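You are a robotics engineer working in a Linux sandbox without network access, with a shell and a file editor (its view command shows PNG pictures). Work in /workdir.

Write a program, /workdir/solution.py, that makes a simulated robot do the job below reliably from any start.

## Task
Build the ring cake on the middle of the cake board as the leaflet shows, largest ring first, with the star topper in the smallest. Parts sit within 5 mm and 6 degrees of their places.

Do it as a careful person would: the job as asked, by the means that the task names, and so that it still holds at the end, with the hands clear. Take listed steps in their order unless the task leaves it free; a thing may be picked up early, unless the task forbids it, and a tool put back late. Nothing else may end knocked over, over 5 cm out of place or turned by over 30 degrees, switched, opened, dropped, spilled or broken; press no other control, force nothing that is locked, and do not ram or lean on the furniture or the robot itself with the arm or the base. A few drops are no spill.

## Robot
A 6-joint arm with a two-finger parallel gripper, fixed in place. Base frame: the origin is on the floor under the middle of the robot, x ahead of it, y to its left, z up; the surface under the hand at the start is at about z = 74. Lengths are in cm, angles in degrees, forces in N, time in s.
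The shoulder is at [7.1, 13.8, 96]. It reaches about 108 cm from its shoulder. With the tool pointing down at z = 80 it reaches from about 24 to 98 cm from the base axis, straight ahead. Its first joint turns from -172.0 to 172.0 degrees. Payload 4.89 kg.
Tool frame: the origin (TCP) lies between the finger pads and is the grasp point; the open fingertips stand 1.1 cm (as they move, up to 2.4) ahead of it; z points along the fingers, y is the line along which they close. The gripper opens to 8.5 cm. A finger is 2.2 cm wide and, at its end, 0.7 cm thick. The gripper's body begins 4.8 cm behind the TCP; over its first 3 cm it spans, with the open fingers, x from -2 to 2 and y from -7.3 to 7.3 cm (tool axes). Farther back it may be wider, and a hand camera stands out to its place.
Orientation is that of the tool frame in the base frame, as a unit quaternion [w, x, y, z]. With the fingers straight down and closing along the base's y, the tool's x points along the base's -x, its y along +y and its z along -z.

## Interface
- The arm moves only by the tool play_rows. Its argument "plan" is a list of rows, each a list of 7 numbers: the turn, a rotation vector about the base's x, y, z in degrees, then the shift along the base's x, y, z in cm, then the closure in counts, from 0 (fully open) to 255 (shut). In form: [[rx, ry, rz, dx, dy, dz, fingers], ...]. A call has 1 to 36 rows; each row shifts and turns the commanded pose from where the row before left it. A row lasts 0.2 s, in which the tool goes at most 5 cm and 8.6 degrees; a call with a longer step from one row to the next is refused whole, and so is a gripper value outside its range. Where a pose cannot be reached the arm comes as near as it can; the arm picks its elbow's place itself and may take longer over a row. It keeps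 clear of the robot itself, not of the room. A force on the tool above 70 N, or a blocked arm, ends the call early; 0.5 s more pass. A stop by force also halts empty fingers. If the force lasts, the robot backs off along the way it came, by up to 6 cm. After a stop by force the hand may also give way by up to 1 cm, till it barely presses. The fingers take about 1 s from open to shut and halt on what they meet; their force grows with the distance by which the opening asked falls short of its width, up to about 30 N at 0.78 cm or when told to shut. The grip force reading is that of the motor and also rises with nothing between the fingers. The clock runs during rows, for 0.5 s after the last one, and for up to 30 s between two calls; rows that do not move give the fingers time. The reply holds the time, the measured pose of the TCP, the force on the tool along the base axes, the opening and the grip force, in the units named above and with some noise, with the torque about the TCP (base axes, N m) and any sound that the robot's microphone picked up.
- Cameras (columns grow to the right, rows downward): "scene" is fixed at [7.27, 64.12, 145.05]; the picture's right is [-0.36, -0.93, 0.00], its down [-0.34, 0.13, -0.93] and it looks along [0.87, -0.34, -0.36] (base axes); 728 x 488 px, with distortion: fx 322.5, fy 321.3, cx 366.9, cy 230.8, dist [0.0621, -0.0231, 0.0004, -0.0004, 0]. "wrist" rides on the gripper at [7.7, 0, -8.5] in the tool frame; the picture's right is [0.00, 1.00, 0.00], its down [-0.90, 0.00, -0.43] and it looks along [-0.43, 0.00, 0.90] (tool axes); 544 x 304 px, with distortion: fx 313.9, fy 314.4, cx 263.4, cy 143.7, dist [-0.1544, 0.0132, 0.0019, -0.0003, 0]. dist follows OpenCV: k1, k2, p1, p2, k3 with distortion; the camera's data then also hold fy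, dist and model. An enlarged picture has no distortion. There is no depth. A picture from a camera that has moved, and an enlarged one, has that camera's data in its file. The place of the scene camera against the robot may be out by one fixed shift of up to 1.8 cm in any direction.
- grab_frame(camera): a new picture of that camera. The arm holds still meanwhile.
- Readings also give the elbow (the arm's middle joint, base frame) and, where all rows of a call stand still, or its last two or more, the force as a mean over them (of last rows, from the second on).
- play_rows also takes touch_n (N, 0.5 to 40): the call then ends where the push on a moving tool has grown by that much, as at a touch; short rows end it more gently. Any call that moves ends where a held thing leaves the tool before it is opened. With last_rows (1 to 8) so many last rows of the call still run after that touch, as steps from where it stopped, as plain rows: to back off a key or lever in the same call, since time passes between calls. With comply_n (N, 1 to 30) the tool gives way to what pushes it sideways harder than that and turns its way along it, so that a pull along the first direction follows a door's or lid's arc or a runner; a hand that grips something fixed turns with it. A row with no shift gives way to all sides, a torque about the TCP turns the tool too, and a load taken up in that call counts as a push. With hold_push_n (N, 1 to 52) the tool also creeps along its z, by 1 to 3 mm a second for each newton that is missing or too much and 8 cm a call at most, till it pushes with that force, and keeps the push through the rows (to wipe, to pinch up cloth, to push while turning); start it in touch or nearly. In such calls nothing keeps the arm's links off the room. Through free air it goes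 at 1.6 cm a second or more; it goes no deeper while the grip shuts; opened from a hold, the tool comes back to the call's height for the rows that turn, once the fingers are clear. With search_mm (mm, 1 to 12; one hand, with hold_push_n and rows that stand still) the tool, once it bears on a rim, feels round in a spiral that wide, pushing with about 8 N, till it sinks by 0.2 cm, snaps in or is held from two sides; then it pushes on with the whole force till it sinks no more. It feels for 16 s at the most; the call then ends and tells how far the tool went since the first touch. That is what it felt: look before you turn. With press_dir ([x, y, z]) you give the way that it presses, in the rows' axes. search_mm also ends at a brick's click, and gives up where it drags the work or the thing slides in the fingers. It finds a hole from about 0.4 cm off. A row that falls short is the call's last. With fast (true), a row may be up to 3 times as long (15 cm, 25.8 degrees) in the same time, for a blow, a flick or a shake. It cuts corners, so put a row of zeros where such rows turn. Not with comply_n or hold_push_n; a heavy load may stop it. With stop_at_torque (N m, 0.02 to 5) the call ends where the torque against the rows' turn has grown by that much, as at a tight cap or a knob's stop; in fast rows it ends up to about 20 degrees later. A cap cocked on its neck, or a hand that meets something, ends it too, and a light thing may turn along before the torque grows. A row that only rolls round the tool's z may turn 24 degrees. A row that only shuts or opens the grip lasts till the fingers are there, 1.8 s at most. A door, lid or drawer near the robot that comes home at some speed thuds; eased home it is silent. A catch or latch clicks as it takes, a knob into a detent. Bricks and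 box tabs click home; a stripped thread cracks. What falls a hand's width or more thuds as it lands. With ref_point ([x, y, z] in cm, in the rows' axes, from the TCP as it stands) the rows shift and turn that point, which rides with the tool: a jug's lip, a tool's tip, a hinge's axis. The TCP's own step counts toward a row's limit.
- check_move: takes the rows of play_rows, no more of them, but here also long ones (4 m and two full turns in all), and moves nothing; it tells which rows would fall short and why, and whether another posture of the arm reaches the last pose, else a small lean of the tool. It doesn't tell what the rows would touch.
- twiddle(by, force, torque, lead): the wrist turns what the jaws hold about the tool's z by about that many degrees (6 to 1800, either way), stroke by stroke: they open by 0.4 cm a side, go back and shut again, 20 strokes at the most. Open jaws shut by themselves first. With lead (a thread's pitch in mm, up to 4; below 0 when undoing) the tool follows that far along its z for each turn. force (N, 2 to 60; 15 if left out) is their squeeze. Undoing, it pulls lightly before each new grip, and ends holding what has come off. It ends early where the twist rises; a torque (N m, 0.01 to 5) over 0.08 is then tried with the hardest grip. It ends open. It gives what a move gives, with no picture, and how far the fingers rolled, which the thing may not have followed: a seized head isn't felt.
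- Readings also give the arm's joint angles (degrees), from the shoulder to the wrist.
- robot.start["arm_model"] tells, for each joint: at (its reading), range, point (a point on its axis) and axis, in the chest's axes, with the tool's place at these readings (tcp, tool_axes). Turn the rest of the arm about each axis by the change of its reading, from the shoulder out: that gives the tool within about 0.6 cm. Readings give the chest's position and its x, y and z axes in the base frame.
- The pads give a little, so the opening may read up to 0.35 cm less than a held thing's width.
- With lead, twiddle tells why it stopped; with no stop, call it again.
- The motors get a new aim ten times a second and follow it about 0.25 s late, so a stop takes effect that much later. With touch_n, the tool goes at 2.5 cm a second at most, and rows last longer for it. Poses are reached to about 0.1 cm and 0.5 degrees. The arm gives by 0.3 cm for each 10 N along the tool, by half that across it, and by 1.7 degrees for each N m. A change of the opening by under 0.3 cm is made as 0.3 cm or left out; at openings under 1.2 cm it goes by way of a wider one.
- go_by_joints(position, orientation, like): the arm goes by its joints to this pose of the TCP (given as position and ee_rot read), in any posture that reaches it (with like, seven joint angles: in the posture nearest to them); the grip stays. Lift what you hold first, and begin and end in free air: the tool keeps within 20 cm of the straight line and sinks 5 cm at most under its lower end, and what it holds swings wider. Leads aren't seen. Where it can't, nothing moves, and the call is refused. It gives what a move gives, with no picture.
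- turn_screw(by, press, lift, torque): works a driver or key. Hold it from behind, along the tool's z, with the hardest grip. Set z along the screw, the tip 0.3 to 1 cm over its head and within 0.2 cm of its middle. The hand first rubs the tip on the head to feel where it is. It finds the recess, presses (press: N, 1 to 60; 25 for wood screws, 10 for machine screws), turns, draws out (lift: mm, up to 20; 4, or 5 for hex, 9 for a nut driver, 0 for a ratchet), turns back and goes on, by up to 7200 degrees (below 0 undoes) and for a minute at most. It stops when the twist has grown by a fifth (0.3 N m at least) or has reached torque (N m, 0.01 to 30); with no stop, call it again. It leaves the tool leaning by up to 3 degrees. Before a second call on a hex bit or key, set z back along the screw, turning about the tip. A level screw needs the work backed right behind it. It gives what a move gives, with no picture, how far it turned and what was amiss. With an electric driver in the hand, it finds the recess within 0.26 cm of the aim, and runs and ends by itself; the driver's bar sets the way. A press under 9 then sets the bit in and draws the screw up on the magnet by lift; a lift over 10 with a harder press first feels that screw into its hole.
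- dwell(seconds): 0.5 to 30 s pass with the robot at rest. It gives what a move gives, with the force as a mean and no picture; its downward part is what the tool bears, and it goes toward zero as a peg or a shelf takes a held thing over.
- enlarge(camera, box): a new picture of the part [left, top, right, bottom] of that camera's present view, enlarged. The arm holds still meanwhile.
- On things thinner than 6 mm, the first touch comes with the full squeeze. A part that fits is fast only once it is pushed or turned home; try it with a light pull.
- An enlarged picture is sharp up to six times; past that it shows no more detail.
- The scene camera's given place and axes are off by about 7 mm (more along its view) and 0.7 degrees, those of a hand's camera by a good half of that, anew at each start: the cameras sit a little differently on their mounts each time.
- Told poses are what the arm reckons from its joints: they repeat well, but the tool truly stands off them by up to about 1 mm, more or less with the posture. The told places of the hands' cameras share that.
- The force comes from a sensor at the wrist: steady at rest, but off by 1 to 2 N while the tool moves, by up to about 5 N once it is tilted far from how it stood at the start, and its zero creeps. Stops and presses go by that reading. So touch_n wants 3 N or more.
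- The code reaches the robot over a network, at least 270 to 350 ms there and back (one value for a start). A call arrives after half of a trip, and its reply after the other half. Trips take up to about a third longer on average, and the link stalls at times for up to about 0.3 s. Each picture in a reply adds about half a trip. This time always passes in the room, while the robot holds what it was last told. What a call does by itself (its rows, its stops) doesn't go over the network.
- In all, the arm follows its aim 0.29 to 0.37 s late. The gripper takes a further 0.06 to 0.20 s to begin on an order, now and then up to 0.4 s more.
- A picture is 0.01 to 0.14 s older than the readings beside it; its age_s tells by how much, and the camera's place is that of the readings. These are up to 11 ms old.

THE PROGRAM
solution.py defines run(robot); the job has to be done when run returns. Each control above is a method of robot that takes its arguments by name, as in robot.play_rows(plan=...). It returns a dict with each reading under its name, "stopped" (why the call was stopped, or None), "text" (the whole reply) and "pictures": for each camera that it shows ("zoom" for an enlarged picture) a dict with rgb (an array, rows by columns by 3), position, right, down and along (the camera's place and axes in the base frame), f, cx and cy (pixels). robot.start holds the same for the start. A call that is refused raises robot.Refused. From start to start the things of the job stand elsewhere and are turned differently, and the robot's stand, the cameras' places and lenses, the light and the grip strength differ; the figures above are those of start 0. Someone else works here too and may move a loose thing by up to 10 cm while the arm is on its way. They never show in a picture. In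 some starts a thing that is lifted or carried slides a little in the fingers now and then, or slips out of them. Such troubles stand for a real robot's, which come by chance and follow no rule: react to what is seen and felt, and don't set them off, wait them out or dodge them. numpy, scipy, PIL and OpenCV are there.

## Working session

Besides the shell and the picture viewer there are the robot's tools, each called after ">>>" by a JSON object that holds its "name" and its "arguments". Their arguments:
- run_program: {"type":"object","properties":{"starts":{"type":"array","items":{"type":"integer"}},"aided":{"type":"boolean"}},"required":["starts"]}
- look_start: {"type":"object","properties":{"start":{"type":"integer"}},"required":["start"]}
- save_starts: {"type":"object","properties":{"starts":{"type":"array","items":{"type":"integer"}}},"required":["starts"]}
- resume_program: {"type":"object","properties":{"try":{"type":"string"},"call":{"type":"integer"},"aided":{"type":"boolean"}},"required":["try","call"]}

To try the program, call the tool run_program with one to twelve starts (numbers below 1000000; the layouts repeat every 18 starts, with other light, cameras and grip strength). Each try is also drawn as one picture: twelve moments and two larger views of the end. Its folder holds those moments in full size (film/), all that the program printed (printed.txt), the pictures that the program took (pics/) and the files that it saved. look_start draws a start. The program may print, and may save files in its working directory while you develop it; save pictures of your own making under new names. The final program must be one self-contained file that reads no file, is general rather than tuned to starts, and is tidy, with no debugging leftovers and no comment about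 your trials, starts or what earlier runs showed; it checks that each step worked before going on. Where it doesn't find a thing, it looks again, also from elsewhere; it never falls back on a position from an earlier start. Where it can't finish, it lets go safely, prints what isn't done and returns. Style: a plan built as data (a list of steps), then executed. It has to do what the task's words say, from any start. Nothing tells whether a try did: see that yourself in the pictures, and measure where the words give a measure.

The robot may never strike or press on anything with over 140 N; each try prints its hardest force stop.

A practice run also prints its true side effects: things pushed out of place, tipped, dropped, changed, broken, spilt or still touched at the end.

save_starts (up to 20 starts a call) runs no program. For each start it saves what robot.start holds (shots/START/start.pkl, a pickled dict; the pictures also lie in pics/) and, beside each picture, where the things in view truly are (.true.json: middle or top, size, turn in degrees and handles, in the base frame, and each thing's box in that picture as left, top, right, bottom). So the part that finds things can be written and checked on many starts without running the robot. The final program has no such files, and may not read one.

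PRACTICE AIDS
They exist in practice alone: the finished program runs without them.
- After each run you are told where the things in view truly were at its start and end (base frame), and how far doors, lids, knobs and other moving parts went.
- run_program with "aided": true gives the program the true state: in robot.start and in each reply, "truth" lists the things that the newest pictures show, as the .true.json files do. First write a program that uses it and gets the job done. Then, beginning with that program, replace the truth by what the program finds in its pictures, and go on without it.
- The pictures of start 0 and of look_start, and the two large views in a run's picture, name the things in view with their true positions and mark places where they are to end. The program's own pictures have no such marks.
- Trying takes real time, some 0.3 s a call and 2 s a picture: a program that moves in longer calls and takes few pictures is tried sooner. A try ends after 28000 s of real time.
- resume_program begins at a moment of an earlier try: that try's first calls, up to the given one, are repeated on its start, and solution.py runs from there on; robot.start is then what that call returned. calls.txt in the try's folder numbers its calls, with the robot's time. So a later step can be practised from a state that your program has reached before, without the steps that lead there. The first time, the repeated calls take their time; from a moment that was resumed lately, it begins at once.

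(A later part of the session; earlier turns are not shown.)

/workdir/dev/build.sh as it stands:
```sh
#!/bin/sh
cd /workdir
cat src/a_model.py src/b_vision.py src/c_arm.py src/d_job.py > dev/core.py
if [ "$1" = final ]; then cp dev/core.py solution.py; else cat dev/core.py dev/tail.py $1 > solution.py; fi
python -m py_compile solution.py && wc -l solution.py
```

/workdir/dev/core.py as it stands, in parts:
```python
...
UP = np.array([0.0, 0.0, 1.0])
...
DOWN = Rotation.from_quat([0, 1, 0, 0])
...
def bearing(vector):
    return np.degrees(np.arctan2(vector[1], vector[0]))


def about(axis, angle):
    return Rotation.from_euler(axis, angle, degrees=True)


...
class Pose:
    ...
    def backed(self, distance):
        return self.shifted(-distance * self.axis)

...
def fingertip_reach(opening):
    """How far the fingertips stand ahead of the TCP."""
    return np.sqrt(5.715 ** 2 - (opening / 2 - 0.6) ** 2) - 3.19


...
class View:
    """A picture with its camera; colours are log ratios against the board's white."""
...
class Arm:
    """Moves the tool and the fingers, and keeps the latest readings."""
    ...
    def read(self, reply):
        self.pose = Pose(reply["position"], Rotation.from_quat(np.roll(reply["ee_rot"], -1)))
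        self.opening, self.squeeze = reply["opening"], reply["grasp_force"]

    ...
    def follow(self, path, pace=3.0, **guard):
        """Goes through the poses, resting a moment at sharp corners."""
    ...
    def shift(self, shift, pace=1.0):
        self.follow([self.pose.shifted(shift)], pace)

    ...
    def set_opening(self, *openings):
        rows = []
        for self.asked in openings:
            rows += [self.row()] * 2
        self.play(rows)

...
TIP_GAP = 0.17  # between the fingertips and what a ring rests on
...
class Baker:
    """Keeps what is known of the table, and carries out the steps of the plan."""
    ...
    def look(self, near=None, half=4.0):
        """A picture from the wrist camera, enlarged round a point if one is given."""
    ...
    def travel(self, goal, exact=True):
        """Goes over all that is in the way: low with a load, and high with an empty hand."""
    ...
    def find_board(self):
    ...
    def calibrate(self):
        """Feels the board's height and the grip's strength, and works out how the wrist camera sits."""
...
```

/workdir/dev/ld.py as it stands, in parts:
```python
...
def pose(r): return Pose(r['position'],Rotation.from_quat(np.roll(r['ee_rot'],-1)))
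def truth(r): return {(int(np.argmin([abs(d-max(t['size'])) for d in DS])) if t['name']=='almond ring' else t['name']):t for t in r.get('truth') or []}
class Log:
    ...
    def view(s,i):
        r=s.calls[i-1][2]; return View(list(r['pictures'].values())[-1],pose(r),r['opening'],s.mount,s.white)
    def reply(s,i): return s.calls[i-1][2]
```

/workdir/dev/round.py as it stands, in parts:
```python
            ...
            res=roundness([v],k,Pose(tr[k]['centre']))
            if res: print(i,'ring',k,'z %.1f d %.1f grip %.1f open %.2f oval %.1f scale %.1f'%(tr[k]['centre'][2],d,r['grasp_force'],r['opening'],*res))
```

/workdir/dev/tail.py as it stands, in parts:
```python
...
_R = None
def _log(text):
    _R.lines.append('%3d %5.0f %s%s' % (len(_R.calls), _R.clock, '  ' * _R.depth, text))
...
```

```bash
cd /workdir/dev; python - <<'E'
s=open('ld.py').read()
s=s.replace("r=s.calls[i-1][2]; return View(list(r['pictures'].values())[-1],pose(r),r['opening'],s.mount,s.white)","r=s.state(i); return View(list(s.reply(i)['pictures'].values())[-1],pose(r),r['opening'],s.mount,s.white)")
s+="""    def state(s,i): return next((c[2] for c in s.calls[:i][::-1] if 'position' in c[2]),s.start)
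"""
open('ld.py','w').write(s)
s=open('round.py').read().replace("r['grasp_force'],r['opening']","L.state(i)['grasp_force'],L.state(i)['opening']")
open('round.py','w').write(s)
E
python round.py 011_start14 > /tmp/r14 & python round.py 011_start1 > /tmp/r1;  python round.py 011_start0 > /tmp/r0; wait; paste /tmp/r14 /tmp/r1 /tmp/r0 | sed 's/grip/g/g; s/open/o/g; s/ring/r/g; s/scale/s/g; s/\t/  |  /g'
```

```text
37 r 0 z 74.7 d 7.5 g 0.0 o 3.60 oval 0.4 s 0.4  |  37 r 0 z 74.7 d 7.5 g 0.0 o 3.52 oval 0.4 s 0.8  |  37 r 0 z 74.7 d 7.4 g 0.2 o 3.55 oval 0.2 s 0.0
39 r 0 z 74.7 d 6.0 g 0.0 o 3.60 oval 0.2 s 0.5  |  39 r 0 z 74.7 d 5.8 g 0.0 o 3.49 oval 0.3 s 0.8  |  39 r 0 z 74.7 d 5.8 g 0.1 o 3.52 oval 0.9 s 0.3
43 r 0 z 77.2 d 5.9 g 8.8 o 1.52 oval 4.8 s -2.2  |  43 r 0 z 77.2 d 5.9 g 8.6 o 1.57 oval 4.6 s -1.6  |  43 r 0 z 77.2 d 5.9 g 8.3 o 1.68 oval 4.7 s -3.2
45 r 0 z 77.4 d 5.9 g 8.5 o 1.52 oval 4.9 s -3.5  |  45 r 0 z 77.2 d 5.8 g 7.6 o 1.57 oval 3.7 s -2.5  |  45 r 0 z 77.3 d 5.9 g 8.7 o 1.68 oval 3.8 s -2.4
53 r 0 z 75.9 d 8.3 g 0.1 o 8.48 oval 0.1 s 0.5  |  53 r 0 z 75.9 d 8.4 g 0.0 o 8.51 oval 0.1 s 1.0  |  52 r 0 z 75.9 d 8.3 g 0.1 o 8.51 oval 0.1 s 0.1
55 r 0 z 75.9 d 8.2 g 0.2 o 8.48 oval 0.3 s 0.7  |  55 r 0 z 75.9 d 8.5 g 0.0 o 8.51 oval 0.2 s 0.7  |  54 r 0 z 75.9 d 8.2 g 0.0 o 8.51 oval 0.0 s 0.2
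58 r 1 z 74.7 d 7.0 g 0.0 o 3.56 oval 0.3 s 0.1  |  58 r 1 z 74.7 d 6.9 g 0.1 o 3.52 oval 0.8 s 0.8  |  57 r 1 z 74.7 d 6.9 g 0.0 o 3.60 oval 0.4 s -0.2
60 r 1 z 74.7 d 5.3 g 0.2 o 3.56 oval 0.1 s 0.3  |  60 r 1 z 74.7 d 5.1 g 0.1 o 3.52 oval 0.3 s 1.0  |  59 r 1 z 74.7 d 5.2 g 0.1 o 3.60 oval 1.3 s 0.1
64 r 1 z 77.2 d 5.3 g 8.4 o 1.52 oval 4.7 s -2.5  |  65 r 1 z 77.2 d 5.3 g 6.8 o 1.54 oval 4.0 s -1.9  |  64 r 1 z 77.2 d 5.3 g 7.1 o 1.52 oval 4.0 s -2.2
66 r 1 z 78.8 d 5.4 g 7.9 o 1.52 oval 3.6 s -3.0  |  67 r 1 z 78.8 d 5.4 g 7.5 o 1.54 oval 4.5 s -2.2  |  66 r 1 z 78.7 d 5.2 g 7.7 o 1.52 oval 6.4 s -3.7
74 r 1 z 77.4 d 8.3 g 0.1 o 8.48 oval 0.3 s 0.5  |  74 r 1 z 77.4 d 8.4 g 0.0 o 8.48 oval 1.0 s 0.3  |  73 r 1 z 77.4 d 8.2 g 0.1 o 8.48 oval 0.6 s -0.4
76 r 1 z 77.4 d 8.3 g 0.0 o 8.48 oval 1.7 s 0.4  |  76 r 1 z 77.4 d 8.4 g 0.0 o 8.48 oval 0.7 s 0.6  |  75 r 1 z 77.4 d 8.2 g 0.1 o 8.48 oval 0.4 s -0.5
79 r 2 z 74.7 d 6.5 g 0.2 o 3.60 oval 0.4 s 0.4  |  79 r 2 z 74.7 d 6.7 g 0.2 o 3.65 oval 0.8 s 0.5  |  78 r 2 z 74.7 d 6.5 g 0.1 o 3.65 oval 0.4 s -0.3
81 r 2 z 74.7 d 4.6 g 0.0 o 3.60 oval 0.4 s 0.7  |  81 r 2 z 74.7 d 4.8 g 0.1 o 3.65 oval 0.7 s 0.7  |  80 r 2 z 74.7 d 4.7 g 0.1 o 3.65 oval 0.6 s -0.1
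84 r 2 z 77.2 d 4.7 g 7.9 o 1.85 oval 4.5 s -1.9  |  84 r 2 z 77.2 d 4.8 g 8.2 o 1.82 oval 4.9 s -1.4  |  84 r 2 z 77.2 d 4.8 g 8.7 o 1.84 oval 4.2 s -2.8
86 r 2 z 80.3 d 4.6 g 7.5 o 1.85 oval 6.1 s -3.6  |  86 r 2 z 80.2 d 4.8 g 8.0 o 1.82 oval 5.3 s -2.0  |  86 r 2 z 80.0 d 4.9 g 8.0 o 1.79 oval 6.8 s -3.1
94 r 2 z 78.9 d 8.2 g 0.1 o 8.48 oval 0.8 s 0.1  |  93 r 2 z 78.9 d 8.5 g 0.1 o 8.51 oval 0.8 s 0.1  |  93 r 2 z 78.9 d 8.3 g 0.0 o 8.51 oval 0.4 s -0.4
96 r 2 z 78.9 d 8.3 g 0.1 o 8.48 oval 0.6 s 0.1  |  95 r 2 z 78.9 d 8.5 g 0.1 o 8.51 oval 1.3 s 0.4  |  95 r 2 z 78.9 d 8.3 g 0.1 o 8.51 oval 1.7 s -0.8
99 r 3 z 74.7 d 6.1 g 0.1 o 3.53 oval 0.2 s 0.6  |  98 r 3 z 74.7 d 6.3 g 0.0 o 3.58 oval 0.5 s 0.1  |  98 r 3 z 74.7 d 6.2 g 0.1 o 3.60 oval 0.8 s -0.5
101 r 3 z 74.7 d 4.1 g 0.0 o 3.53 oval 0.5 s 0.9  |  100 r 3 z 74.7 d 4.1 g 0.0 o 3.58 oval 0.4 s 0.3  |  100 r 3 z 74.7 d 4.2 g 0.0 o 3.60 oval 1.0 s -0.5
104 r 3 z 77.2 d 4.1 g 8.3 o 1.88 oval 4.9 s -1.2  |  103 r 3 z 77.2 d 4.2 g 5.1 o 1.82 oval 3.5 s -1.1  |  103 r 3 z 77.2 d 4.1 g 6.1 o 1.89 oval 3.7 s -2.0
106 r 3 z 81.7 d 4.1 g 7.9 o 1.88 oval 6.9 s -3.6  |  105 r 3 z 81.7 d 4.1 g 5.5 o 1.82 oval 4.1 s -2.0  |  105 r 3 z 81.8 d 4.1 g 6.3 o 1.89 oval 5.6 s -3.0
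113 r 3 z 80.4 d 8.2 g 0.0 o 8.51 oval 1.0 s -0.5  |  113 r 3 z 80.4 d 8.4 g 0.0 o 8.48 oval 0.9 s -0.1  |  112 r 3 z 80.4 d 8.3 g 0.1 o 8.48 oval 0.3 s -0.9
115 r 3 z 80.4 d 8.3 g 0.0 o 8.51 oval 0.4 s 0.4  |  115 r 3 z 80.4 d 8.4 g 0.2 o 8.48 oval 0.8 s 0.4  |  114 r 3 z 80.4 d 8.2 g 0.0 o 8.48 oval 0.5 s -0.6
118 r 4 z 74.7 d 5.7 g 0.1 o 3.20 oval 0.2 s 0.9  |  118 r 4 z 74.7 d 5.9 g 0.0 o 3.20 oval 0.9 s 0.1  |  117 r 4 z 74.7 d 5.9 g 0.0 o 3.23 oval 0.3 s -0.3
120 r 4 z 74.7 d 3.6 g 0.1 o 3.20 oval 1.4 s 0.7  |  120 r 4 z 74.7 d 3.6 g 0.2 o 3.20 oval 0.9 s 0.3  |  119 r 4 z 74.7 d 3.5 g 0.0 o 3.23 oval 0.8 s -0.2
123 r 4 z 77.2 d 3.4 g 7.9 o 1.91 oval 4.9 s -1.6  |  123 r 4 z 77.2 d 3.5 g 8.4 o 1.92 oval 5.2 s -1.9  |  122 r 4 z 77.2 d 3.5 g 7.4 o 1.95 oval 6.6 s -2.3
125 r 4 z 83.2 d 3.5 g 7.9 o 1.91 oval 5.1 s -2.6  |  125 r 4 z 83.2 d 3.5 g 8.4 o 1.92 oval 2.8 s -3.1  |  124 r 4 z 83.2 d 3.5 g 7.0 o 1.92 oval 6.0 s -5.4
132 r 4 z 81.9 d 8.3 g 0.1 o 8.51 oval 0.5 s 0.9  |  132 r 4 z 81.9 d 8.4 g 0.1 o 8.51 oval 0.4 s 1.1  |  133 r 4 z 81.9 d 8.2 g 0.1 o 8.51 oval 0.1 s 0.0
134 r 4 z 81.9 d 8.2 g 0.1 o 8.51 oval 3.0 s -0.9  |  134 r 4 z 81.9 d 8.4 g 0.0 o 8.51 oval 5.4 s 2.5  |  135 r 4 z 81.9 d 8.3 g 0.0 o 8.51 oval 0.7 s -0.3
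137 r 5 z 74.7 d 4.2 g 0.0 o 8.12 oval 0.2 s 0.4  |  137 r 5 z 74.7 d 4.4 g 0.1 o 8.13 oval 0.2 s 0.4  |  138 r 5 z 74.7 d 4.3 g 0.1 o 8.13 oval 0.8 s -0.6
139 r 5 z 74.7 d 1.3 g 0.0 o 8.12 oval 0.3 s 0.1  |  139 r 5 z 74.7 d 1.5 g 0.1 o 8.13 oval 0.3 s 0.5  |  140 r 5 z 74.7 d 1.2 g 0.0 o 8.13 oval 1.0 s -0.1
143 r 5 z 77.2 d 1.3 g 5.1 o 6.34 oval 3.6 s -1.4  |  142 r 5 z 77.2 d 1.5 g 6.7 o 6.37 oval 4.2 s -1.7  |  143 r 5 z 77.2 d 1.2 g 6.1 o 6.40 oval 4.8 s -2.5
145 r 5 z 84.6 d 1.3 g 4.7 o 6.34 oval 2.6 s -1.8  |  161 r 5 z 74.7 d 4.5 g 0.0 o 8.13 oval 3.2 s -1.2  |  162 r 5 z 74.7 d 4.3 g 0.0 o 8.13 oval 0.3 s -1.0
152 r 5 z 83.4 d 8.3 g 0.0 o 8.51 oval 1.2 s -0.8  |  163 r 5 z 74.7 d 1.5 g 0.1 o 8.13 oval 3.1 s -1.1  |  164 r 5 z 74.7 d 1.2 g 0.1 o 8.13 oval 0.6 s -1.2
154 r 5 z 83.4 d 8.3 g 0.1 o 8.51 oval 2.3 s 1.7  |  185 r 5 z 74.7 d 4.4 g 0.0 o 8.06 oval 5.6 s -2.2  |  168 r 5 z 77.3 d 1.1 g 4.0 o 6.32 oval 3.4 s -2.7
157 r 6 z 74.7 d 4.6 g 0.0 o 6.80 oval 1.3 s 0.5  |  187 r 5 z 74.7 d 1.2 g 0.6 o 8.06 oval 5.1 s -2.1  |  170 r 5 z 84.7 d 1.1 g 4.3 o 6.32 oval 11.7 s -10.8
159 r 6 z 74.7 d 1.5 g 0.1 o 6.80 oval 0.8 s 0.3  |  205 r 5 z 74.7 d 4.5 g 0.1 o 8.06 oval 6.0 s -2.6  |  178 r 5 z 83.4 d 8.2 g 0.0 o 8.48 oval 1.1 s -2.2
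162 r 6 z 77.2 d 1.5 g 6.0 o 5.12 oval 4.2 s -0.6  |  224 r 5 z 74.7 d 4.6 g 0.0 o 8.06 oval 5.3 s -2.0  |  180 r 5 z 83.4 d 8.2 g 0.1 o 8.48 oval 0.1 s 0.4
164 r 6 z 86.3 d 1.4 g 6.1 o 5.12 oval 11.5 s 7.8  |  226 r 5 z 74.7 d 1.4 g 0.0 o 8.06 oval 5.1 s -1.9  |  183 r 6 z 74.7 d 4.6 g 0.0 o 6.88 oval 1.9 s -0.2
172 r 6 z 84.9 d 8.2 g 0.1 o 8.48 oval 1.4 s -1.4  |  249 r 5 z 74.7 d 4.4 g 0.0 o 8.13 oval 4.8 s -2.0  |  185 r 6 z 74.7 d 1.6 g 0.0 o 6.88 oval 0.6 s -1.2
174 r 6 z 84.9 d 8.3 g 0.1 o 8.48 oval 10.4 s 5.4  |  251 r 5 z 74.7 d 1.5 g 0.1 o 8.13 oval 5.2 s -2.0  |  189 r 6 z 77.2 d 1.6 g 4.5 o 5.09 oval 6.4 s -1.6
  |    |  191 r 6 z 86.1 d 1.6 g 4.3 o 5.09 oval 20.6 s 15.1
  |    |  199 r 6 z 84.9 d 8.1 g 0.2 o 8.51 oval 1.8 s 0.3
  |    |  201 r 6 z 84.9 d 8.3 g 0.1 o 8.51 oval 8.1 s 1.5
  |    |  404 r 6 z 84.9 d 9.5 g 26.2 o 0.40 oval 4.5 s -2.3
```

```bash
cd /workdir; cat > dev/exp1.py <<'E'

def _run(robot):
    arm = Arm(robot)
    def T(r): return {(int(np.argmin([abs(d - max(t['size'])) for d in _DS])) if t['name'] == 'almond ring' else t['name']): t for t in r.get('truth') or []}
    tr = T(robot.start)
    b = Baker(robot); b.arm = arm
    b.find_board(); b.calibrate()
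    def tryplay(f, *a):
        try: f(*a)
        except Mishap as e: _log('   mishap %s' % str(e)[:50])
    for size, w in ((6, 5.2), (5, 6.5)):
        c = np.array(tr[size]['centre']); c[2] = b.table + 0.75
        yaw = bearing(c - arm.shoulder)
        arm.set_opening(w + 1.6)
        g = Pose(c, about('z', yaw)) * Pose((0, 0, TIP_GAP - 0.75), DOWN).backed(fingertip_reach(w))
        b.travel(g.backed(3)); arm.follow([g], 0.5); b.look()
        for under in (0.1, 0.2, 0.3, 0.4, 0.55, 0.7):
            aim = w - under
            tryplay(arm.set_opening, aim + 1.08, aim + .72, aim + .36, aim)
            rec = [(arm.opening, arm.squeeze)]
            for k in range(2):
                tryplay(arm.set_opening, aim); rec.append((arm.opening, arm.squeeze))
            tryplay(arm.shift, 1.0 * UP, 0.5); rec.append((arm.opening, arm.squeeze))
            tryplay(arm.shift, [1.5, 0, 0], 2); tryplay(arm.shift, [-1.5, 0, 0], 2); rec.append((arm.opening, arm.squeeze))
            b.look()
            tryplay(arm.follow, [g], 0.3)
            tryplay(arm.set_opening, w + 1.6)
            b.look()
            _log('size %d aim %.2f %s' % (size, aim, rec))
        arm.shift(8 * UP)
E
dev/build.sh dev/exp1.py
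```

```text
1175 solution.py
```

>>> {"name": "run_program", "arguments": {"starts": [1,14], "aided": true}}

```text
start 1: the program ran to its end; ended at 250 s after 152 calls; force stops 0; side effects: rc ring5 broken; rc ring6 broken; picture: runs/012_start1/film.png
truly, at the start (base frame, cm): cake board middle [90.0, -18.0, 74.6], turned -90.0 degrees; almond ring middle [99.0, 0.6, 74.7], turned 176.0 degrees; almond ring middle [94.8, -37.5, 74.7], turned 29.0 degrees; almond ring middle [77.0, -33.7, 74.7], turned 94.0 degrees; almond ring middle [82.4, -1.5, 74.7], turned 96.0 degrees; almond ring middle [75.1, -20.0, 74.7], turned 96.0 degrees; almond ring middle [87.3, 12.8, 74.7], turned 6.0 degrees; almond ring middle [70.9, -7.6, 74.7], turned -166.0 degrees; star topper middle [76.0, -47.5, 78.0], turned -157.0 degrees
truly, at the end (base frame, cm): cake board middle [90.0, -18.0, 74.6], turned -90.0 degrees; almond ring middle [99.0, 0.6, 74.7], turned 176.0 degrees; almond ring middle [94.8, -37.5, 74.7], turned 29.0 degrees; almond ring middle [77.0, -33.7, 74.7], turned 94.0 degrees; almond ring middle [82.4, -1.5, 74.7], turned 96.0 degrees; almond ring middle [75.1, -20.0, 74.7], turned 96.0 degrees; almond ring middle [87.4, 12.9, 74.7], turned 6.0 degrees; almond ring middle [70.9, -7.5, 74.7], turned -169.0 degrees; star topper middle [76.0, -47.5, 78.0], turned -157.0 degrees; red tape gun middle [85.4, 25.0, 76.9], turned 0.0 degrees; brown carton right wall middle [83.0, 44.0, 74.4], turned to 2.0 degrees (shut 90.0, open 0.0); brown carton right bottom flap middle [74.8, 44.0, 74.4], turned to -0.0 degrees (shut 90.0, open 0.0); brown carton back wall middle [83.0, 47.5, 75.1], turned to 178.0 degrees (shut 90.0,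 open 0.0); brown carton back top flap middle [91.6, 47.5, 75.1], turned to 0.0 degrees (shut 90.0, open 0.0); brown carton back bottom flap middle [74.4, 47.5, 75.1], turned to 0.0 degrees (shut 90.0, open 0.0)
truly, parts that move: brown carton right wall turns from 90 (shut) to 0 (open) degrees: 2 at the start, 2 to 2 on the way, 2 at the end; brown carton back wall turns from 90 (shut) to 0 (open) degrees: 178 at the start, 178 to 178 on the way, 178 at the end; brown carton back top flap turns from 90 (shut) to 0 (open) degrees: 0 at the start, 0 to 0 on the way, 0 at the end; brown carton right bottom flap turns from 90 (shut) to 0 (open) degrees: -0 at the start, -0 to -0 on the way, -0 at the end; brown carton back bottom flap turns from 90 (shut) to 0 (open) degrees: 0 at the start, 0 to 0 on the way, 0 at the end
takes 0 [] 255s

start 14: the program ran to its end; ended at 253 s after 152 calls; force stops 0; side effects: none; picture: runs/012_start14/film.png
truly, at the start (base frame, cm): cake board middle [71.1, -7.4, 74.6], turned -84.0 degrees; almond ring middle [75.3, 11.7, 74.7], turned 3.0 degrees; almond ring middle [73.5, -26.5, 74.7], turned 31.0 degrees; almond ring middle [58.0, -25.5, 74.7], turned 62.0 degrees; almond ring middle [58.0, 8.5, 74.7], turned 93.0 degrees; almond ring middle [54.4, -11.0, 74.7], turned 125.0 degrees; almond ring middle [52.6, 17.3, 74.7], turned 176.0 degrees; almond ring middle [53.0, -1.2, 74.7], turned -173.0 degrees; star topper middle [62.8, -43.9, 78.0], turned 120.0 degrees; topper rest middle [64.5, -35.2, 74.8], turned 0.0 degrees
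truly, at the end (base frame, cm): cake board middle [71.1, -7.4, 74.6], turned -84.0 degrees; almond ring middle [75.3, 11.7, 74.7], turned 3.0 degrees; almond ring middle [73.5, -26.5, 74.7], turned 31.0 degrees; almond ring middle [58.0, -25.5, 74.7], turned 62.0 degrees; almond ring middle [58.0, 8.5, 74.7], turned 93.0 degrees; almond ring middle [54.4, -11.0, 74.7], turned 125.0 degrees; almond ring middle [52.6, 17.3, 74.7], turned 177.0 degrees; almond ring middle [53.1, -1.3, 74.7], turned -172.0 degrees; red tape gun middle [65.4, 35.0, 76.9], turned 0.0 degrees; brown carton right bottom flap middle [54.8, 54.0, 74.4], turned to -0.0 degrees (shut 90.0, open 0.0); brown carton right wall middle [63.0, 54.0, 74.4], turned to 2.0 degrees (shut 90.0, open 0.0); brown carton back bottom flap middle [54.4, 57.5, 75.1], turned to 0.0 degrees (shut 90.0, open 0.0); brown carton back wall middle [63.0, 57.5, 75.1], turned to 178.0 degrees (shut 90.0, open 0.0); leaflet middle [94.3, 0.3, 87.3], turned -90.0 degrees
truly, parts that move: brown carton back bottom flap turns from 90 (shut) to 0 (open) degrees: 0 at the start, 0 to 0 on the way, 0 at the end; brown carton back wall turns from 90 (shut) to 0 (open) degrees: 178 at the start, 178 to 178 on the way, 178 at the end; brown carton back top flap turns from 90 (shut) to 0 (open) degrees: 0 at the start, 0 to 0 on the way, 0 at the end; brown carton right bottom flap turns from 90 (shut) to 0 (open) degrees: -0 at the start, -0 to -0 on the way, -0 at the end; brown carton right wall turns from 90 (shut) to 0 (open) degrees: 2 at the start, 2 to 2 on the way, 2 at the end
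takes 0 [] 260s
```

```bash
cd /workdir/dev; for s in 1 14; do grep -v "truth" ../runs/012_start$s/log.txt | tail -n +7 | cut -c1-160; python round.py 012_start$s | cut -d' ' -f1,3,5,9,11,13,15 | paste - - ; done
```

```text
 36    76 size 6 aim 5.10 [(5.12, 5.6), (5.12, 5.1), (5.12, 5.1), (5.12, 5.1), (5.12, 6.0)]
 37    80 !! stopped in row 8: the held thing left the tool; the commanded pose is now the measured one None []
 37    80    mishap stopped in row 8: the held thing left the tool; th
 46    91 size 6 aim 5.00 [(5.25, 1.0), (5.06, 1.6), (5.06, 1.1), (5.06, 1.6), (5.06, 1.1)]
 47    94 !! stopped in row 8: the held thing left the tool; the commanded pose is now the measured one None []
 47    94    mishap stopped in row 8: the held thing left the tool; th
 56   105 size 6 aim 4.90 [(5.09, 0.8), (4.93, 1.3), (4.93, 1.6), (4.93, 2.0), (4.93, 1.1)]
 66   120 size 6 aim 4.80 [(4.83, 1.6), (4.83, 1.6), (4.83, 1.4), (4.83, 1.8), (4.83, 2.6)]
 67   124 !! stopped in row 8: the held thing left the tool; the commanded pose is now the measured one None []
 67   124    mishap stopped in row 8: the held thing left the tool; th
 76   134 size 6 aim 4.65 [(4.67, 2.1), (4.67, 1.8), (4.67, 1.8), (4.67, 2.1), (4.67, 1.8)]
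 86   149 size 6 aim 4.50 [(4.61, 4.6), (4.61, 4.3), (4.61, 4.5), (4.61, 4.5), (4.61, 4.2)]
 92   164 !! stopped in row 8: the held thing left the tool; the commanded pose is now the measured one None []
 92   164    mishap stopped in row 8: the held thing left the tool; th
101   175 size 5 aim 6.40 [(6.59, 0.0), (6.37, 2.0), (6.37, 2.1), (6.37, 2.6), (6.37, 2.1)]
111   189 size 5 aim 6.30 [(6.37, 2.8), (6.37, 3.2), (6.37, 2.5), (6.37, 2.6), (6.37, 2.8)]
112   192 !! stopped in row 8: the held thing left the tool; the commanded pose is now the measured one None []
112   192    mishap stopped in row 8: the held thing left the tool; th
121   204 size 5 aim 6.20 [(6.24, 3.2), (6.24, 2.3), (6.24, 1.9), (6.24, 2.1), (6.24, 2.7)]
131   218 size 5 aim 6.10 [(6.11, 4.8), (6.11, 4.4), (6.11, 4.7), (6.11, 5.0), (6.11, 4.8)]
132   222 !! stopped in row 8: the held thing left the tool; the commanded pose is now the measured one None []
132   222    mishap stopped in row 8: the held thing left the tool; th
141   233 size 5 aim 5.95 [(6.05, 5.0), (6.02, 3.0), (6.02, 3.0), (6.02, 3.4), (6.02, 2.8)]
151   247 size 5 aim 5.80 [(5.92, 5.6), (5.92, 5.4), (5.92, 5.0), (5.92, 5.1), (5.92, 5.1)]
26 6 74.7 0.0 6.78 0.6 0.7	33 6 75.7 6.0 5.12 4.6 -2.6
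36 6 74.7 0.0 6.78 0.6 0.5	43 6 75.8 1.1 5.06 5.9 -5.0
46 6 74.7 0.0 6.78 4.7 -2.3	53 6 75.7 1.1 4.93 8.1 -5.5
56 6 74.7 0.1 6.78 6.7 -3.1	63 6 75.7 2.6 4.83 8.7 -6.0
66 6 74.7 0.1 6.85 6.4 -3.2	73 6 75.7 1.8 4.67 14.6 -8.3
76 6 74.7 0.0 6.78 8.9 -4.4	83 6 75.7 4.2 4.61 15.4 -8.9
86 6 74.7 0.0 6.78 9.6 -4.6	91 5 74.7 0.0 8.06 0.2 0.2
98 5 75.7 2.1 6.37 4.5 -3.0	101 5 74.7 0.1 8.03 3.0 -1.4
108 5 75.7 2.8 6.37 4.5 -3.2	111 5 74.7 0.1 8.13 2.5 -0.9
118 5 75.7 2.7 6.24 6.4 -3.9	121 5 74.7 0.1 8.13 5.1 -2.2
128 5 75.7 4.8 6.11 8.1 -5.0	131 5 74.7 0.1 8.13 5.2 -2.4
138 5 75.7 2.8 6.02 11.0 -5.8	141 5 74.7 0.0 8.06 8.6 -4.0
148 5 75.7 5.1 5.92 12.6 -6.9	151 5 74.7 0.0 8.06 8.3 -4.1
 36    77 size 6 aim 5.10 [(5.25, 2.1), (5.25, 2.6), (5.25, 2.0), (5.21, 1.7), (5.21, 1.8)]
 46    91 size 6 aim 5.00 [(5.15, 3.3), (5.15, 3.7), (5.15, 3.5), (5.15, 3.9), (5.15, 2.7)]
 56   106 size 6 aim 4.90 [(5.08, 6.2), (5.08, 5.3), (5.08, 6.0), (5.08, 5.9), (5.08, 5.6)]
 66   120 size 6 aim 4.80 [(5.08, 6.8), (5.08, 6.7), (5.08, 6.8), (5.08, 6.4), (5.08, 6.3)]
 76   134 size 6 aim 4.65 [(5.05, 8.5), (5.05, 8.7), (5.05, 8.3), (5.05, 9.1), (5.05, 8.6)]
 86   150 size 6 aim 4.50 [(5.02, 11.4), (5.02, 11.6), (5.02, 11.0), (5.02, 10.8), (5.02, 11.1)]
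 92   164 !! stopped in row 8: the held thing left the tool; the commanded pose is now the measured one None []
 92   164    mishap stopped in row 8: the held thing left the tool; th
 93   166 !! stopped in row 2: the held thing left the tool; the commanded pose is now the measured one None []
 93   166    mishap stopped in row 2: the held thing left the tool; th
101   175 size 5 aim 6.40 [(6.57, 2.3), (6.57, 3.1), (6.53, 2.0), (6.53, 1.6), (6.53, 2.6)]
111   189 size 5 aim 6.30 [(6.44, 3.3), (6.47, 2.9), (6.47, 3.0), (6.44, 3.1), (6.44, 2.7)]
121   204 size 5 aim 6.20 [(6.4, 5.2), (6.4, 6.1), (6.4, 5.7), (6.37, 5.6), (6.37, 5.9)]
131   219 size 5 aim 6.10 [(6.37, 6.5), (6.37, 6.3), (6.37, 6.4), (6.37, 6.3), (6.37, 6.7)]
141   235 size 5 aim 5.95 [(6.34, 8.7), (6.34, 8.7), (6.34, 8.8), (6.27, 8.7), (6.27, 8.9)]
151   250 size 5 aim 5.80 [(6.27, 10.7), (6.27, 10.4), (6.27, 10.9), (6.27, 10.4), (6.27, 10.9)]
26 6 74.7 0.1 6.80 1.8 0.1	33 6 75.7 1.8 5.21 4.0 -2.5
36 6 74.7 0.1 6.80 0.5 0.6	43 6 75.7 2.7 5.15 3.5 -2.7
46 6 74.7 0.0 6.83 1.3 0.1	53 6 75.7 5.6 5.08 4.4 -3.3
56 6 74.7 0.1 6.77 1.5 0.6	63 6 75.7 6.3 5.08 4.9 -4.0
66 6 74.7 0.1 6.83 0.9 0.6	73 6 75.7 8.6 5.05 5.6 -4.9
76 6 74.7 0.0 6.77 1.4 0.4	83 6 75.7 11.1 5.02 5.5 -4.6
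86 6 74.7 0.0 6.83 1.1 0.7	91 5 74.7 0.0 8.15 0.5 0.1
98 5 75.7 2.6 6.53 1.7 -1.7	101 5 74.7 0.1 8.09 0.5 0.2
108 5 75.7 2.7 6.44 2.4 -2.7	111 5 74.7 0.0 8.12 0.3 0.2
118 5 75.7 5.9 6.37 3.9 -2.6	121 5 74.7 0.2 8.15 0.7 0.1
128 5 75.7 6.7 6.37 3.4 -2.7	131 5 74.7 0.0 8.12 0.5 0.0
138 5 75.6 8.9 6.27 4.2 -3.1	141 5 74.7 0.1 8.15 0.7 -0.1
148 5 75.7 10.9 6.27 4.9 -4.0	151 5 74.7 0.1 8.12 0.7 0.1
```

```bash
cd /workdir; cat > dev/exp2.py <<'E'

def _run(robot):
    arm = Arm(robot)
    def T(r): return {(int(np.argmin([abs(d - max(t['size'])) for d in _DS])) if t['name'] == 'almond ring' else t['name']): t for t in r.get('truth') or []}
    tr = T(robot.start)
    b = Baker(robot); b.arm = arm
    b.find_board(); b.calibrate(); print('k', round(b.stiffness))
    def tryplay(f, *a):
        try: f(*a)
        except Mishap as e: _log('   mishap %s' % str(e)[:50])
    def creep(aim, force):
        rec = []
        for _ in range(16):
            tryplay(arm.set_opening, aim + 0.36, aim); rec.append((round(aim, 2), arm.opening, arm.squeeze))
            if arm.squeeze > force: break
            aim -= 0.05 if arm.squeeze > 0.6 else 0.07
        return rec
    def carry(g):
        rec = []
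        tryplay(arm.shift, 4.0 * UP, 0.6); rec.append((arm.opening, arm.squeeze))
        p = arm.pose
        tryplay(arm.follow, [Pose(p.at + (-3, 3, 3), about('z', 30) * p.turn), p], 2.0); rec.append((arm.opening, arm.squeeze))
        b.look()
        tryplay(arm.follow, [g], 0.4)
        return rec
    def where(size):
        b.look(); c = np.array(_R.truth[size]['centre']); c[2] = b.table + 0.75
        return c
    for size, w, side, modes in ((6, 5.2, 0, 'AAAA'), (5, 2.2, 1, 'WW'), (6, 5.2, 0, 'BBB'), (5, 6.5, 0, 'AAABB')):
        c = np.array(tr[size]['centre']); c[2] = b.table + 0.75
        yaw = bearing(c - arm.shoulder)
        op = w + (1.6 if not side else 0.9)
        arm.set_opening(op)
        def G(c): return Pose(c, about('z', yaw)) * Pose((0, side * 2.15, TIP_GAP - 0.75), DOWN).backed(fingertip_reach(w))
        b.travel(G(c).backed(3))
        for mode in modes:
            g = G(where(size)); arm.follow([g.backed(3)], 1); arm.follow([g], 0.5)
            if mode == 'A': rec = creep(w + 0.2, 3.0)
            if mode == 'W': rec = creep(w + 0.1, 5.0)
            if mode == 'B':
                rec = creep(w + 0.2, 1.0); tryplay(arm.set_opening, arm.asked - 0.31); rec.append((round(arm.asked, 2), arm.opening, arm.squeeze))
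            _log('size %d %s %s carry %s' % (size, mode, rec, carry(g)))
            tryplay(arm.set_opening, op); arm.shift(3 * UP)
        b.look()
        arm.shift(5 * UP)
E
dev/build.sh dev/exp2.py
```

```text
1190 solution.py
```

>>> {"name": "run_program", "arguments": {"starts": [1,10,0,19], "aided": true}}

```text
start 1: the program ran to its end; ended at 667 s after 342 calls; force stops 0; side effects: rc ring5 broken; rc ring6 broken; picture: runs/013_start1/film.png
truly, at the start (base frame, cm): cake board middle [90.0, -18.0, 74.6], turned -90.0 degrees; almond ring middle [99.0, 0.6, 74.7], turned 176.0 degrees; almond ring middle [94.8, -37.5, 74.7], turned 29.0 degrees; almond ring middle [77.0, -33.7, 74.7], turned 94.0 degrees; almond ring middle [82.4, -1.5, 74.7], turned 96.0 degrees; almond ring middle [75.1, -20.0, 74.7], turned 96.0 degrees; almond ring middle [87.3, 12.8, 74.7], turned 6.0 degrees; almond ring middle [70.9, -7.6, 74.7], turned -166.0 degrees; star topper middle [76.0, -47.5, 78.0], turned -157.0 degrees
truly, at the end (base frame, cm): cake board middle [90.0, -18.0, 74.6], turned -90.0 degrees; almond ring middle [99.0, 0.6, 74.7], turned 176.0 degrees; almond ring middle [94.8, -37.5, 74.7], turned 29.0 degrees; almond ring middle [77.0, -33.7, 74.7], turned 94.0 degrees; almond ring middle [82.4, -1.5, 74.7], turned 96.0 degrees; almond ring middle [75.1, -20.0, 74.7], turned 96.0 degrees; almond ring middle [87.3, 11.7, 74.7], turned -5.0 degrees; almond ring middle [71.3, -7.4, 74.7], turned -171.0 degrees; star topper middle [76.0, -47.5, 78.0], turned -157.0 degrees; red tape gun middle [85.4, 25.0, 76.9], turned 0.0 degrees; brown carton right wall middle [83.0, 44.0, 74.4], turned to 2.0 degrees (shut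 90.0, open 0.0); brown carton right bottom flap middle [74.8, 44.0, 74.4], turned to -0.0 degrees (shut 90.0, open 0.0); brown carton back wall middle [83.0, 47.5, 75.1], turned to 178.0 degrees (shut 90.0, open 0.0); brown carton back top flap middle [91.6, 47.5, 75.1], turned to 0.0 degrees (shut 90.0, open 0.0); brown carton back bottom flap middle [74.4, 47.5, 75.1], turned to 0.0 degrees (shut 90.0, open 0.0)
truly, parts that move: brown carton right wall turns from 90 (shut) to 0 (open) degrees: 2 at the start, 2 to 2 on the way, 2 at the end; brown carton back wall turns from 90 (shut) to 0 (open) degrees: 178 at the start, 178 to 178 on the way, 178 at the end; brown carton back top flap turns from 90 (shut) to 0 (open) degrees: 0 at the start, 0 to 0 on the way, 0 at the end; brown carton right bottom flap turns from 90 (shut) to 0 (open) degrees: -0 at the start, -0 to -0 on the way, -0 at the end; brown carton back bottom flap turns from 90 (shut) to 0 (open) degrees: 0 at the start, 0 to 0 on the way, 0 at the end
k 41
takes 0 [] 612s

start 10: the program ran to its end; ended at 498 s after 269 calls; force stops 0; side effects: none; picture: runs/013_start10/film.png
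truly, at the start (base frame, cm): cake board middle [40.3, -65.7, 74.6], turned -135.0 degrees; almond ring middle [61.0, -53.4, 74.7], turned -39.0 degrees; almond ring middle [29.6, -81.5, 74.7], turned -21.0 degrees; almond ring middle [18.0, -67.1, 74.7], turned 29.0 degrees; almond ring middle [40.2, -42.5, 74.7], turned 50.0 degrees; almond ring middle [26.2, -55.9, 74.7], turned 79.0 degrees; almond ring middle [51.7, -36.0, 74.7], turned -76.0 degrees; almond ring middle [34.6, -50.8, 74.7], turned 133.0 degrees; star topper middle [15.4, -89.0, 78.0], turned 49.0 degrees; topper rest middle [17.2, -81.1, 74.8], turned -45.0 degrees
truly, at the end (base frame, cm): cake board middle [40.3, -65.7, 74.6], turned -135.0 degrees; almond ring middle [61.0, -53.4, 74.7], turned -39.0 degrees; almond ring middle [29.6, -81.5, 74.7], turned -21.0 degrees; almond ring middle [18.0, -67.1, 74.7], turned 29.0 degrees; almond ring middle [40.2, -42.5, 74.7], turned 50.0 degrees; almond ring middle [26.2, -55.9, 74.7], turned 79.0 degrees; almond ring middle [51.8, -36.0, 74.7], turned -83.0 degrees; almond ring middle [34.5, -50.7, 74.7], turned 134.0 degrees; star topper middle [15.4, -89.0, 78.0], turned 49.0 degrees; red tape gun middle [67.5, -32.0, 76.9], turned -45.0 degrees; brown carton right bottom flap middle [73.4, -11.1, 74.4], turned to -0.0 degrees (shut 90.0, open 0.0); brown carton right wall middle [79.2, -17.0, 74.4], turned to 2.0 degrees (shut 90.0, open 0.0); brown carton right top flap middle [85.0, -22.8, 74.4], turned to -0.0 degrees (shut 90.0, open 0.0); brown carton back bottom flap middle [75.6, -8.4, 75.1], turned to 0.0 degrees (shut 90.0, open 0.0); brown carton back wall middle [81.7, -14.5, 75.1], turned to 178.0 degrees (shut 90.0, open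 0.0); brown carton back top flap middle [87.8, -20.6, 75.1], turned to 0.0 degrees (shut 90.0, open 0.0)
truly, parts that move: brown carton right bottom flap turns from 90 (shut) to 0 (open) degrees: -0 at the start, -0 to -0 on the way, -0 at the end; brown carton right wall turns from 90 (shut) to 0 (open) degrees: 2 at the start, 2 to 2 on the way, 2 at the end; brown carton back bottom flap turns from 90 (shut) to 0 (open) degrees: 0 at the start, 0 to 0 on the way, 0 at the end; brown carton back wall turns from 90 (shut) to 0 (open) degrees: 178 at the start, 178 to 178 on the way, 178 at the end; brown carton back top flap turns from 90 (shut) to 0 (open) degrees: 0 at the start, 0 to 0 on the way, 0 at the end; brown carton right top flap turns from 90 (shut) to 0 (open) degrees: -0 at the start, -0 to -0 on the way, -0 at the end
k 40
takes 0 [] 477s

start 0: the program ran to its end; ended at 548 s after 277 calls; force stops 0; side effects: none; picture: runs/013_start0/film.png
truly, at the start (base frame, cm): cake board middle [75.0, -18.0, 74.6], turned -90.0 degrees; almond ring middle [80.9, 4.3, 74.7], turned -9.0 degrees; almond ring middle [79.7, -38.6, 74.7], turned 17.0 degrees; almond ring middle [63.0, -35.5, 74.7], turned 62.0 degrees; almond ring middle [63.0, -1.5, 74.7], turned 93.0 degrees; almond ring middle [58.9, -20.9, 74.7], turned 109.0 degrees; almond ring middle [67.6, 12.0, 74.7], turned 166.0 degrees; almond ring middle [61.1, -10.7, 74.7], turned -176.0 degrees; star topper middle [73.1, -53.5, 78.0], turned 98.0 degrees; red tape gun middle [70.4, 25.0, 76.9], turned 0.0 degrees
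truly, at the end (base frame, cm): cake board middle [75.0, -18.0, 74.6], turned -90.0 degrees; almond ring middle [80.9, 4.3, 74.7], turned -9.0 degrees; almond ring middle [79.7, -38.6, 74.7], turned 17.0 degrees; almond ring middle [63.0, -35.5, 74.7], turned 62.0 degrees; almond ring middle [63.3, -0.8, 74.7], turned 92.0 degrees; almond ring middle [58.9, -20.9, 74.7], turned 109.0 degrees; almond ring middle [65.6, 15.8, 74.7], turned -162.0 degrees; almond ring middle [60.3, -9.0, 74.7], turned -161.0 degrees; star topper middle [73.1, -53.5, 78.0], turned 98.0 degrees; red tape gun middle [70.4, 25.0, 76.9], turned 0.0 degrees; brown carton right wall middle [68.0, 44.0, 74.4], turned to 2.0 degrees (shut 90.0, open 0.0); brown carton right bottom flap middle [59.8, 44.0, 74.4], turned to -0.0 degrees (shut 90.0, open 0.0); brown carton right top flap middle [76.2, 44.0, 74.4], turned to -0.0 degrees (shut 90.0, open 0.0); brown carton back wall middle [68.0, 47.5, 75.1], turned to 178.0 degrees (shut 90.0, open 0.0); brown carton back bottom flap middle [59.4, 47.5, 75.1], turned to 0.0 degrees (shut 90.0, open 0.0); brown carton back top flap middle [76.6, 47.5, 75.1], turned to 0.0 degrees (shut 90.0, open 0.0)
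truly, parts that move: brown carton right bottom flap turns from 90 (shut) to 0 (open) degrees: -0 at the start, -0 to -0 on the way, -0 at the end; brown carton back wall turns from 90 (shut) to 0 (open) degrees: 178 at the start, 178 to 178 on the way, 178 at the end; brown carton back bottom flap turns from 90 (shut) to 0 (open) degrees: 0 at the start, 0 to 0 on the way, 0 at the end; brown carton back top flap turns from 90 (shut) to 0 (open) degrees: 0 at the start, 0 to 0 on the way, 0 at the end; brown carton right wall turns from 90 (shut) to 0 (open) degrees: 2 at the start, 2 to 2 on the way, 2 at the end; brown carton right top flap turns from 90 (shut) to 0 (open) degrees: -0 at the start, -0 to -0 on the way, -0 at the end
k 30
takes 0 [] 525s

start 19: the program ran to its end; ended at 558 s after 283 calls; force stops 0; side effects: rc ring6 broken; picture: runs/013_start19/film.png
truly, at the start (base frame, cm): cake board middle [90.0, -18.0, 74.6], turned -90.0 degrees; almond ring middle [99.0, 0.6, 74.7], turned 176.0 degrees; almond ring middle [94.8, -37.5, 74.7], turned 29.0 degrees; almond ring middle [77.0, -33.7, 74.7], turned 94.0 degrees; almond ring middle [82.4, -1.5, 74.7], turned 96.0 degrees; almond ring middle [75.1, -20.0, 74.7], turned 96.0 degrees; almond ring middle [87.3, 12.8, 74.7], turned 6.0 degrees; almond ring middle [70.9, -7.6, 74.7], turned -166.0 degrees; star topper middle [76.0, -47.5, 78.0], turned -157.0 degrees
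truly, at the end (base frame, cm): cake board middle [90.0, -18.0, 74.6], turned -90.0 degrees; almond ring middle [99.0, 0.6, 74.7], turned 176.0 degrees; almond ring middle [94.8, -37.5, 74.7], turned 29.0 degrees; almond ring middle [77.0, -33.7, 74.7], turned 94.0 degrees; almond ring middle [82.4, -1.5, 74.7], turned 96.0 degrees; almond ring middle [75.1, -20.0, 74.7], turned 96.0 degrees; almond ring middle [87.2, 12.9, 74.7], turned 5.0 degrees; almond ring middle [70.8, -7.4, 74.7], turned -171.0 degrees; star topper middle [76.0, -47.5, 78.0], turned -157.0 degrees; red tape gun middle [85.4, 25.0, 76.9], turned 0.0 degrees; brown carton right wall middle [83.0, 44.0, 74.4], turned to 2.0 degrees (shut 90.0, open 0.0); brown carton right bottom flap middle [74.8, 44.0, 74.4], turned to -0.0 degrees (shut 90.0, open 0.0); brown carton back wall middle [83.0, 47.5, 75.1], turned to 178.0 degrees (shut 90.0, open 0.0); brown carton back top flap middle [91.6, 47.5, 75.1], turned to 0.0 degrees (shut 90.0, open 0.0); brown carton back bottom flap middle [74.4, 47.5, 75.1], turned to 0.0 degrees (shut 90.0, open 0.0)
truly, parts that move: brown carton back wall turns from 90 (shut) to 0 (open) degrees: 178 at the start, 178 to 178 on the way, 178 at the end; brown carton back bottom flap turns from 90 (shut) to 0 (open) degrees: 0 at the start, 0 to 0 on the way, 0 at the end; brown carton back top flap turns from 90 (shut) to 0 (open) degrees: 0 at the start, 0 to 0 on the way, 0 at the end; brown carton right wall turns from 90 (shut) to 0 (open) degrees: 2 at the start, 2 to 2 on the way, 2 at the end; brown carton right bottom flap turns from 90 (shut) to 0 (open) degrees: -0 at the start, -0 to -0 on the way, -0 at the end
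k 29
takes 0 [] 527s
```

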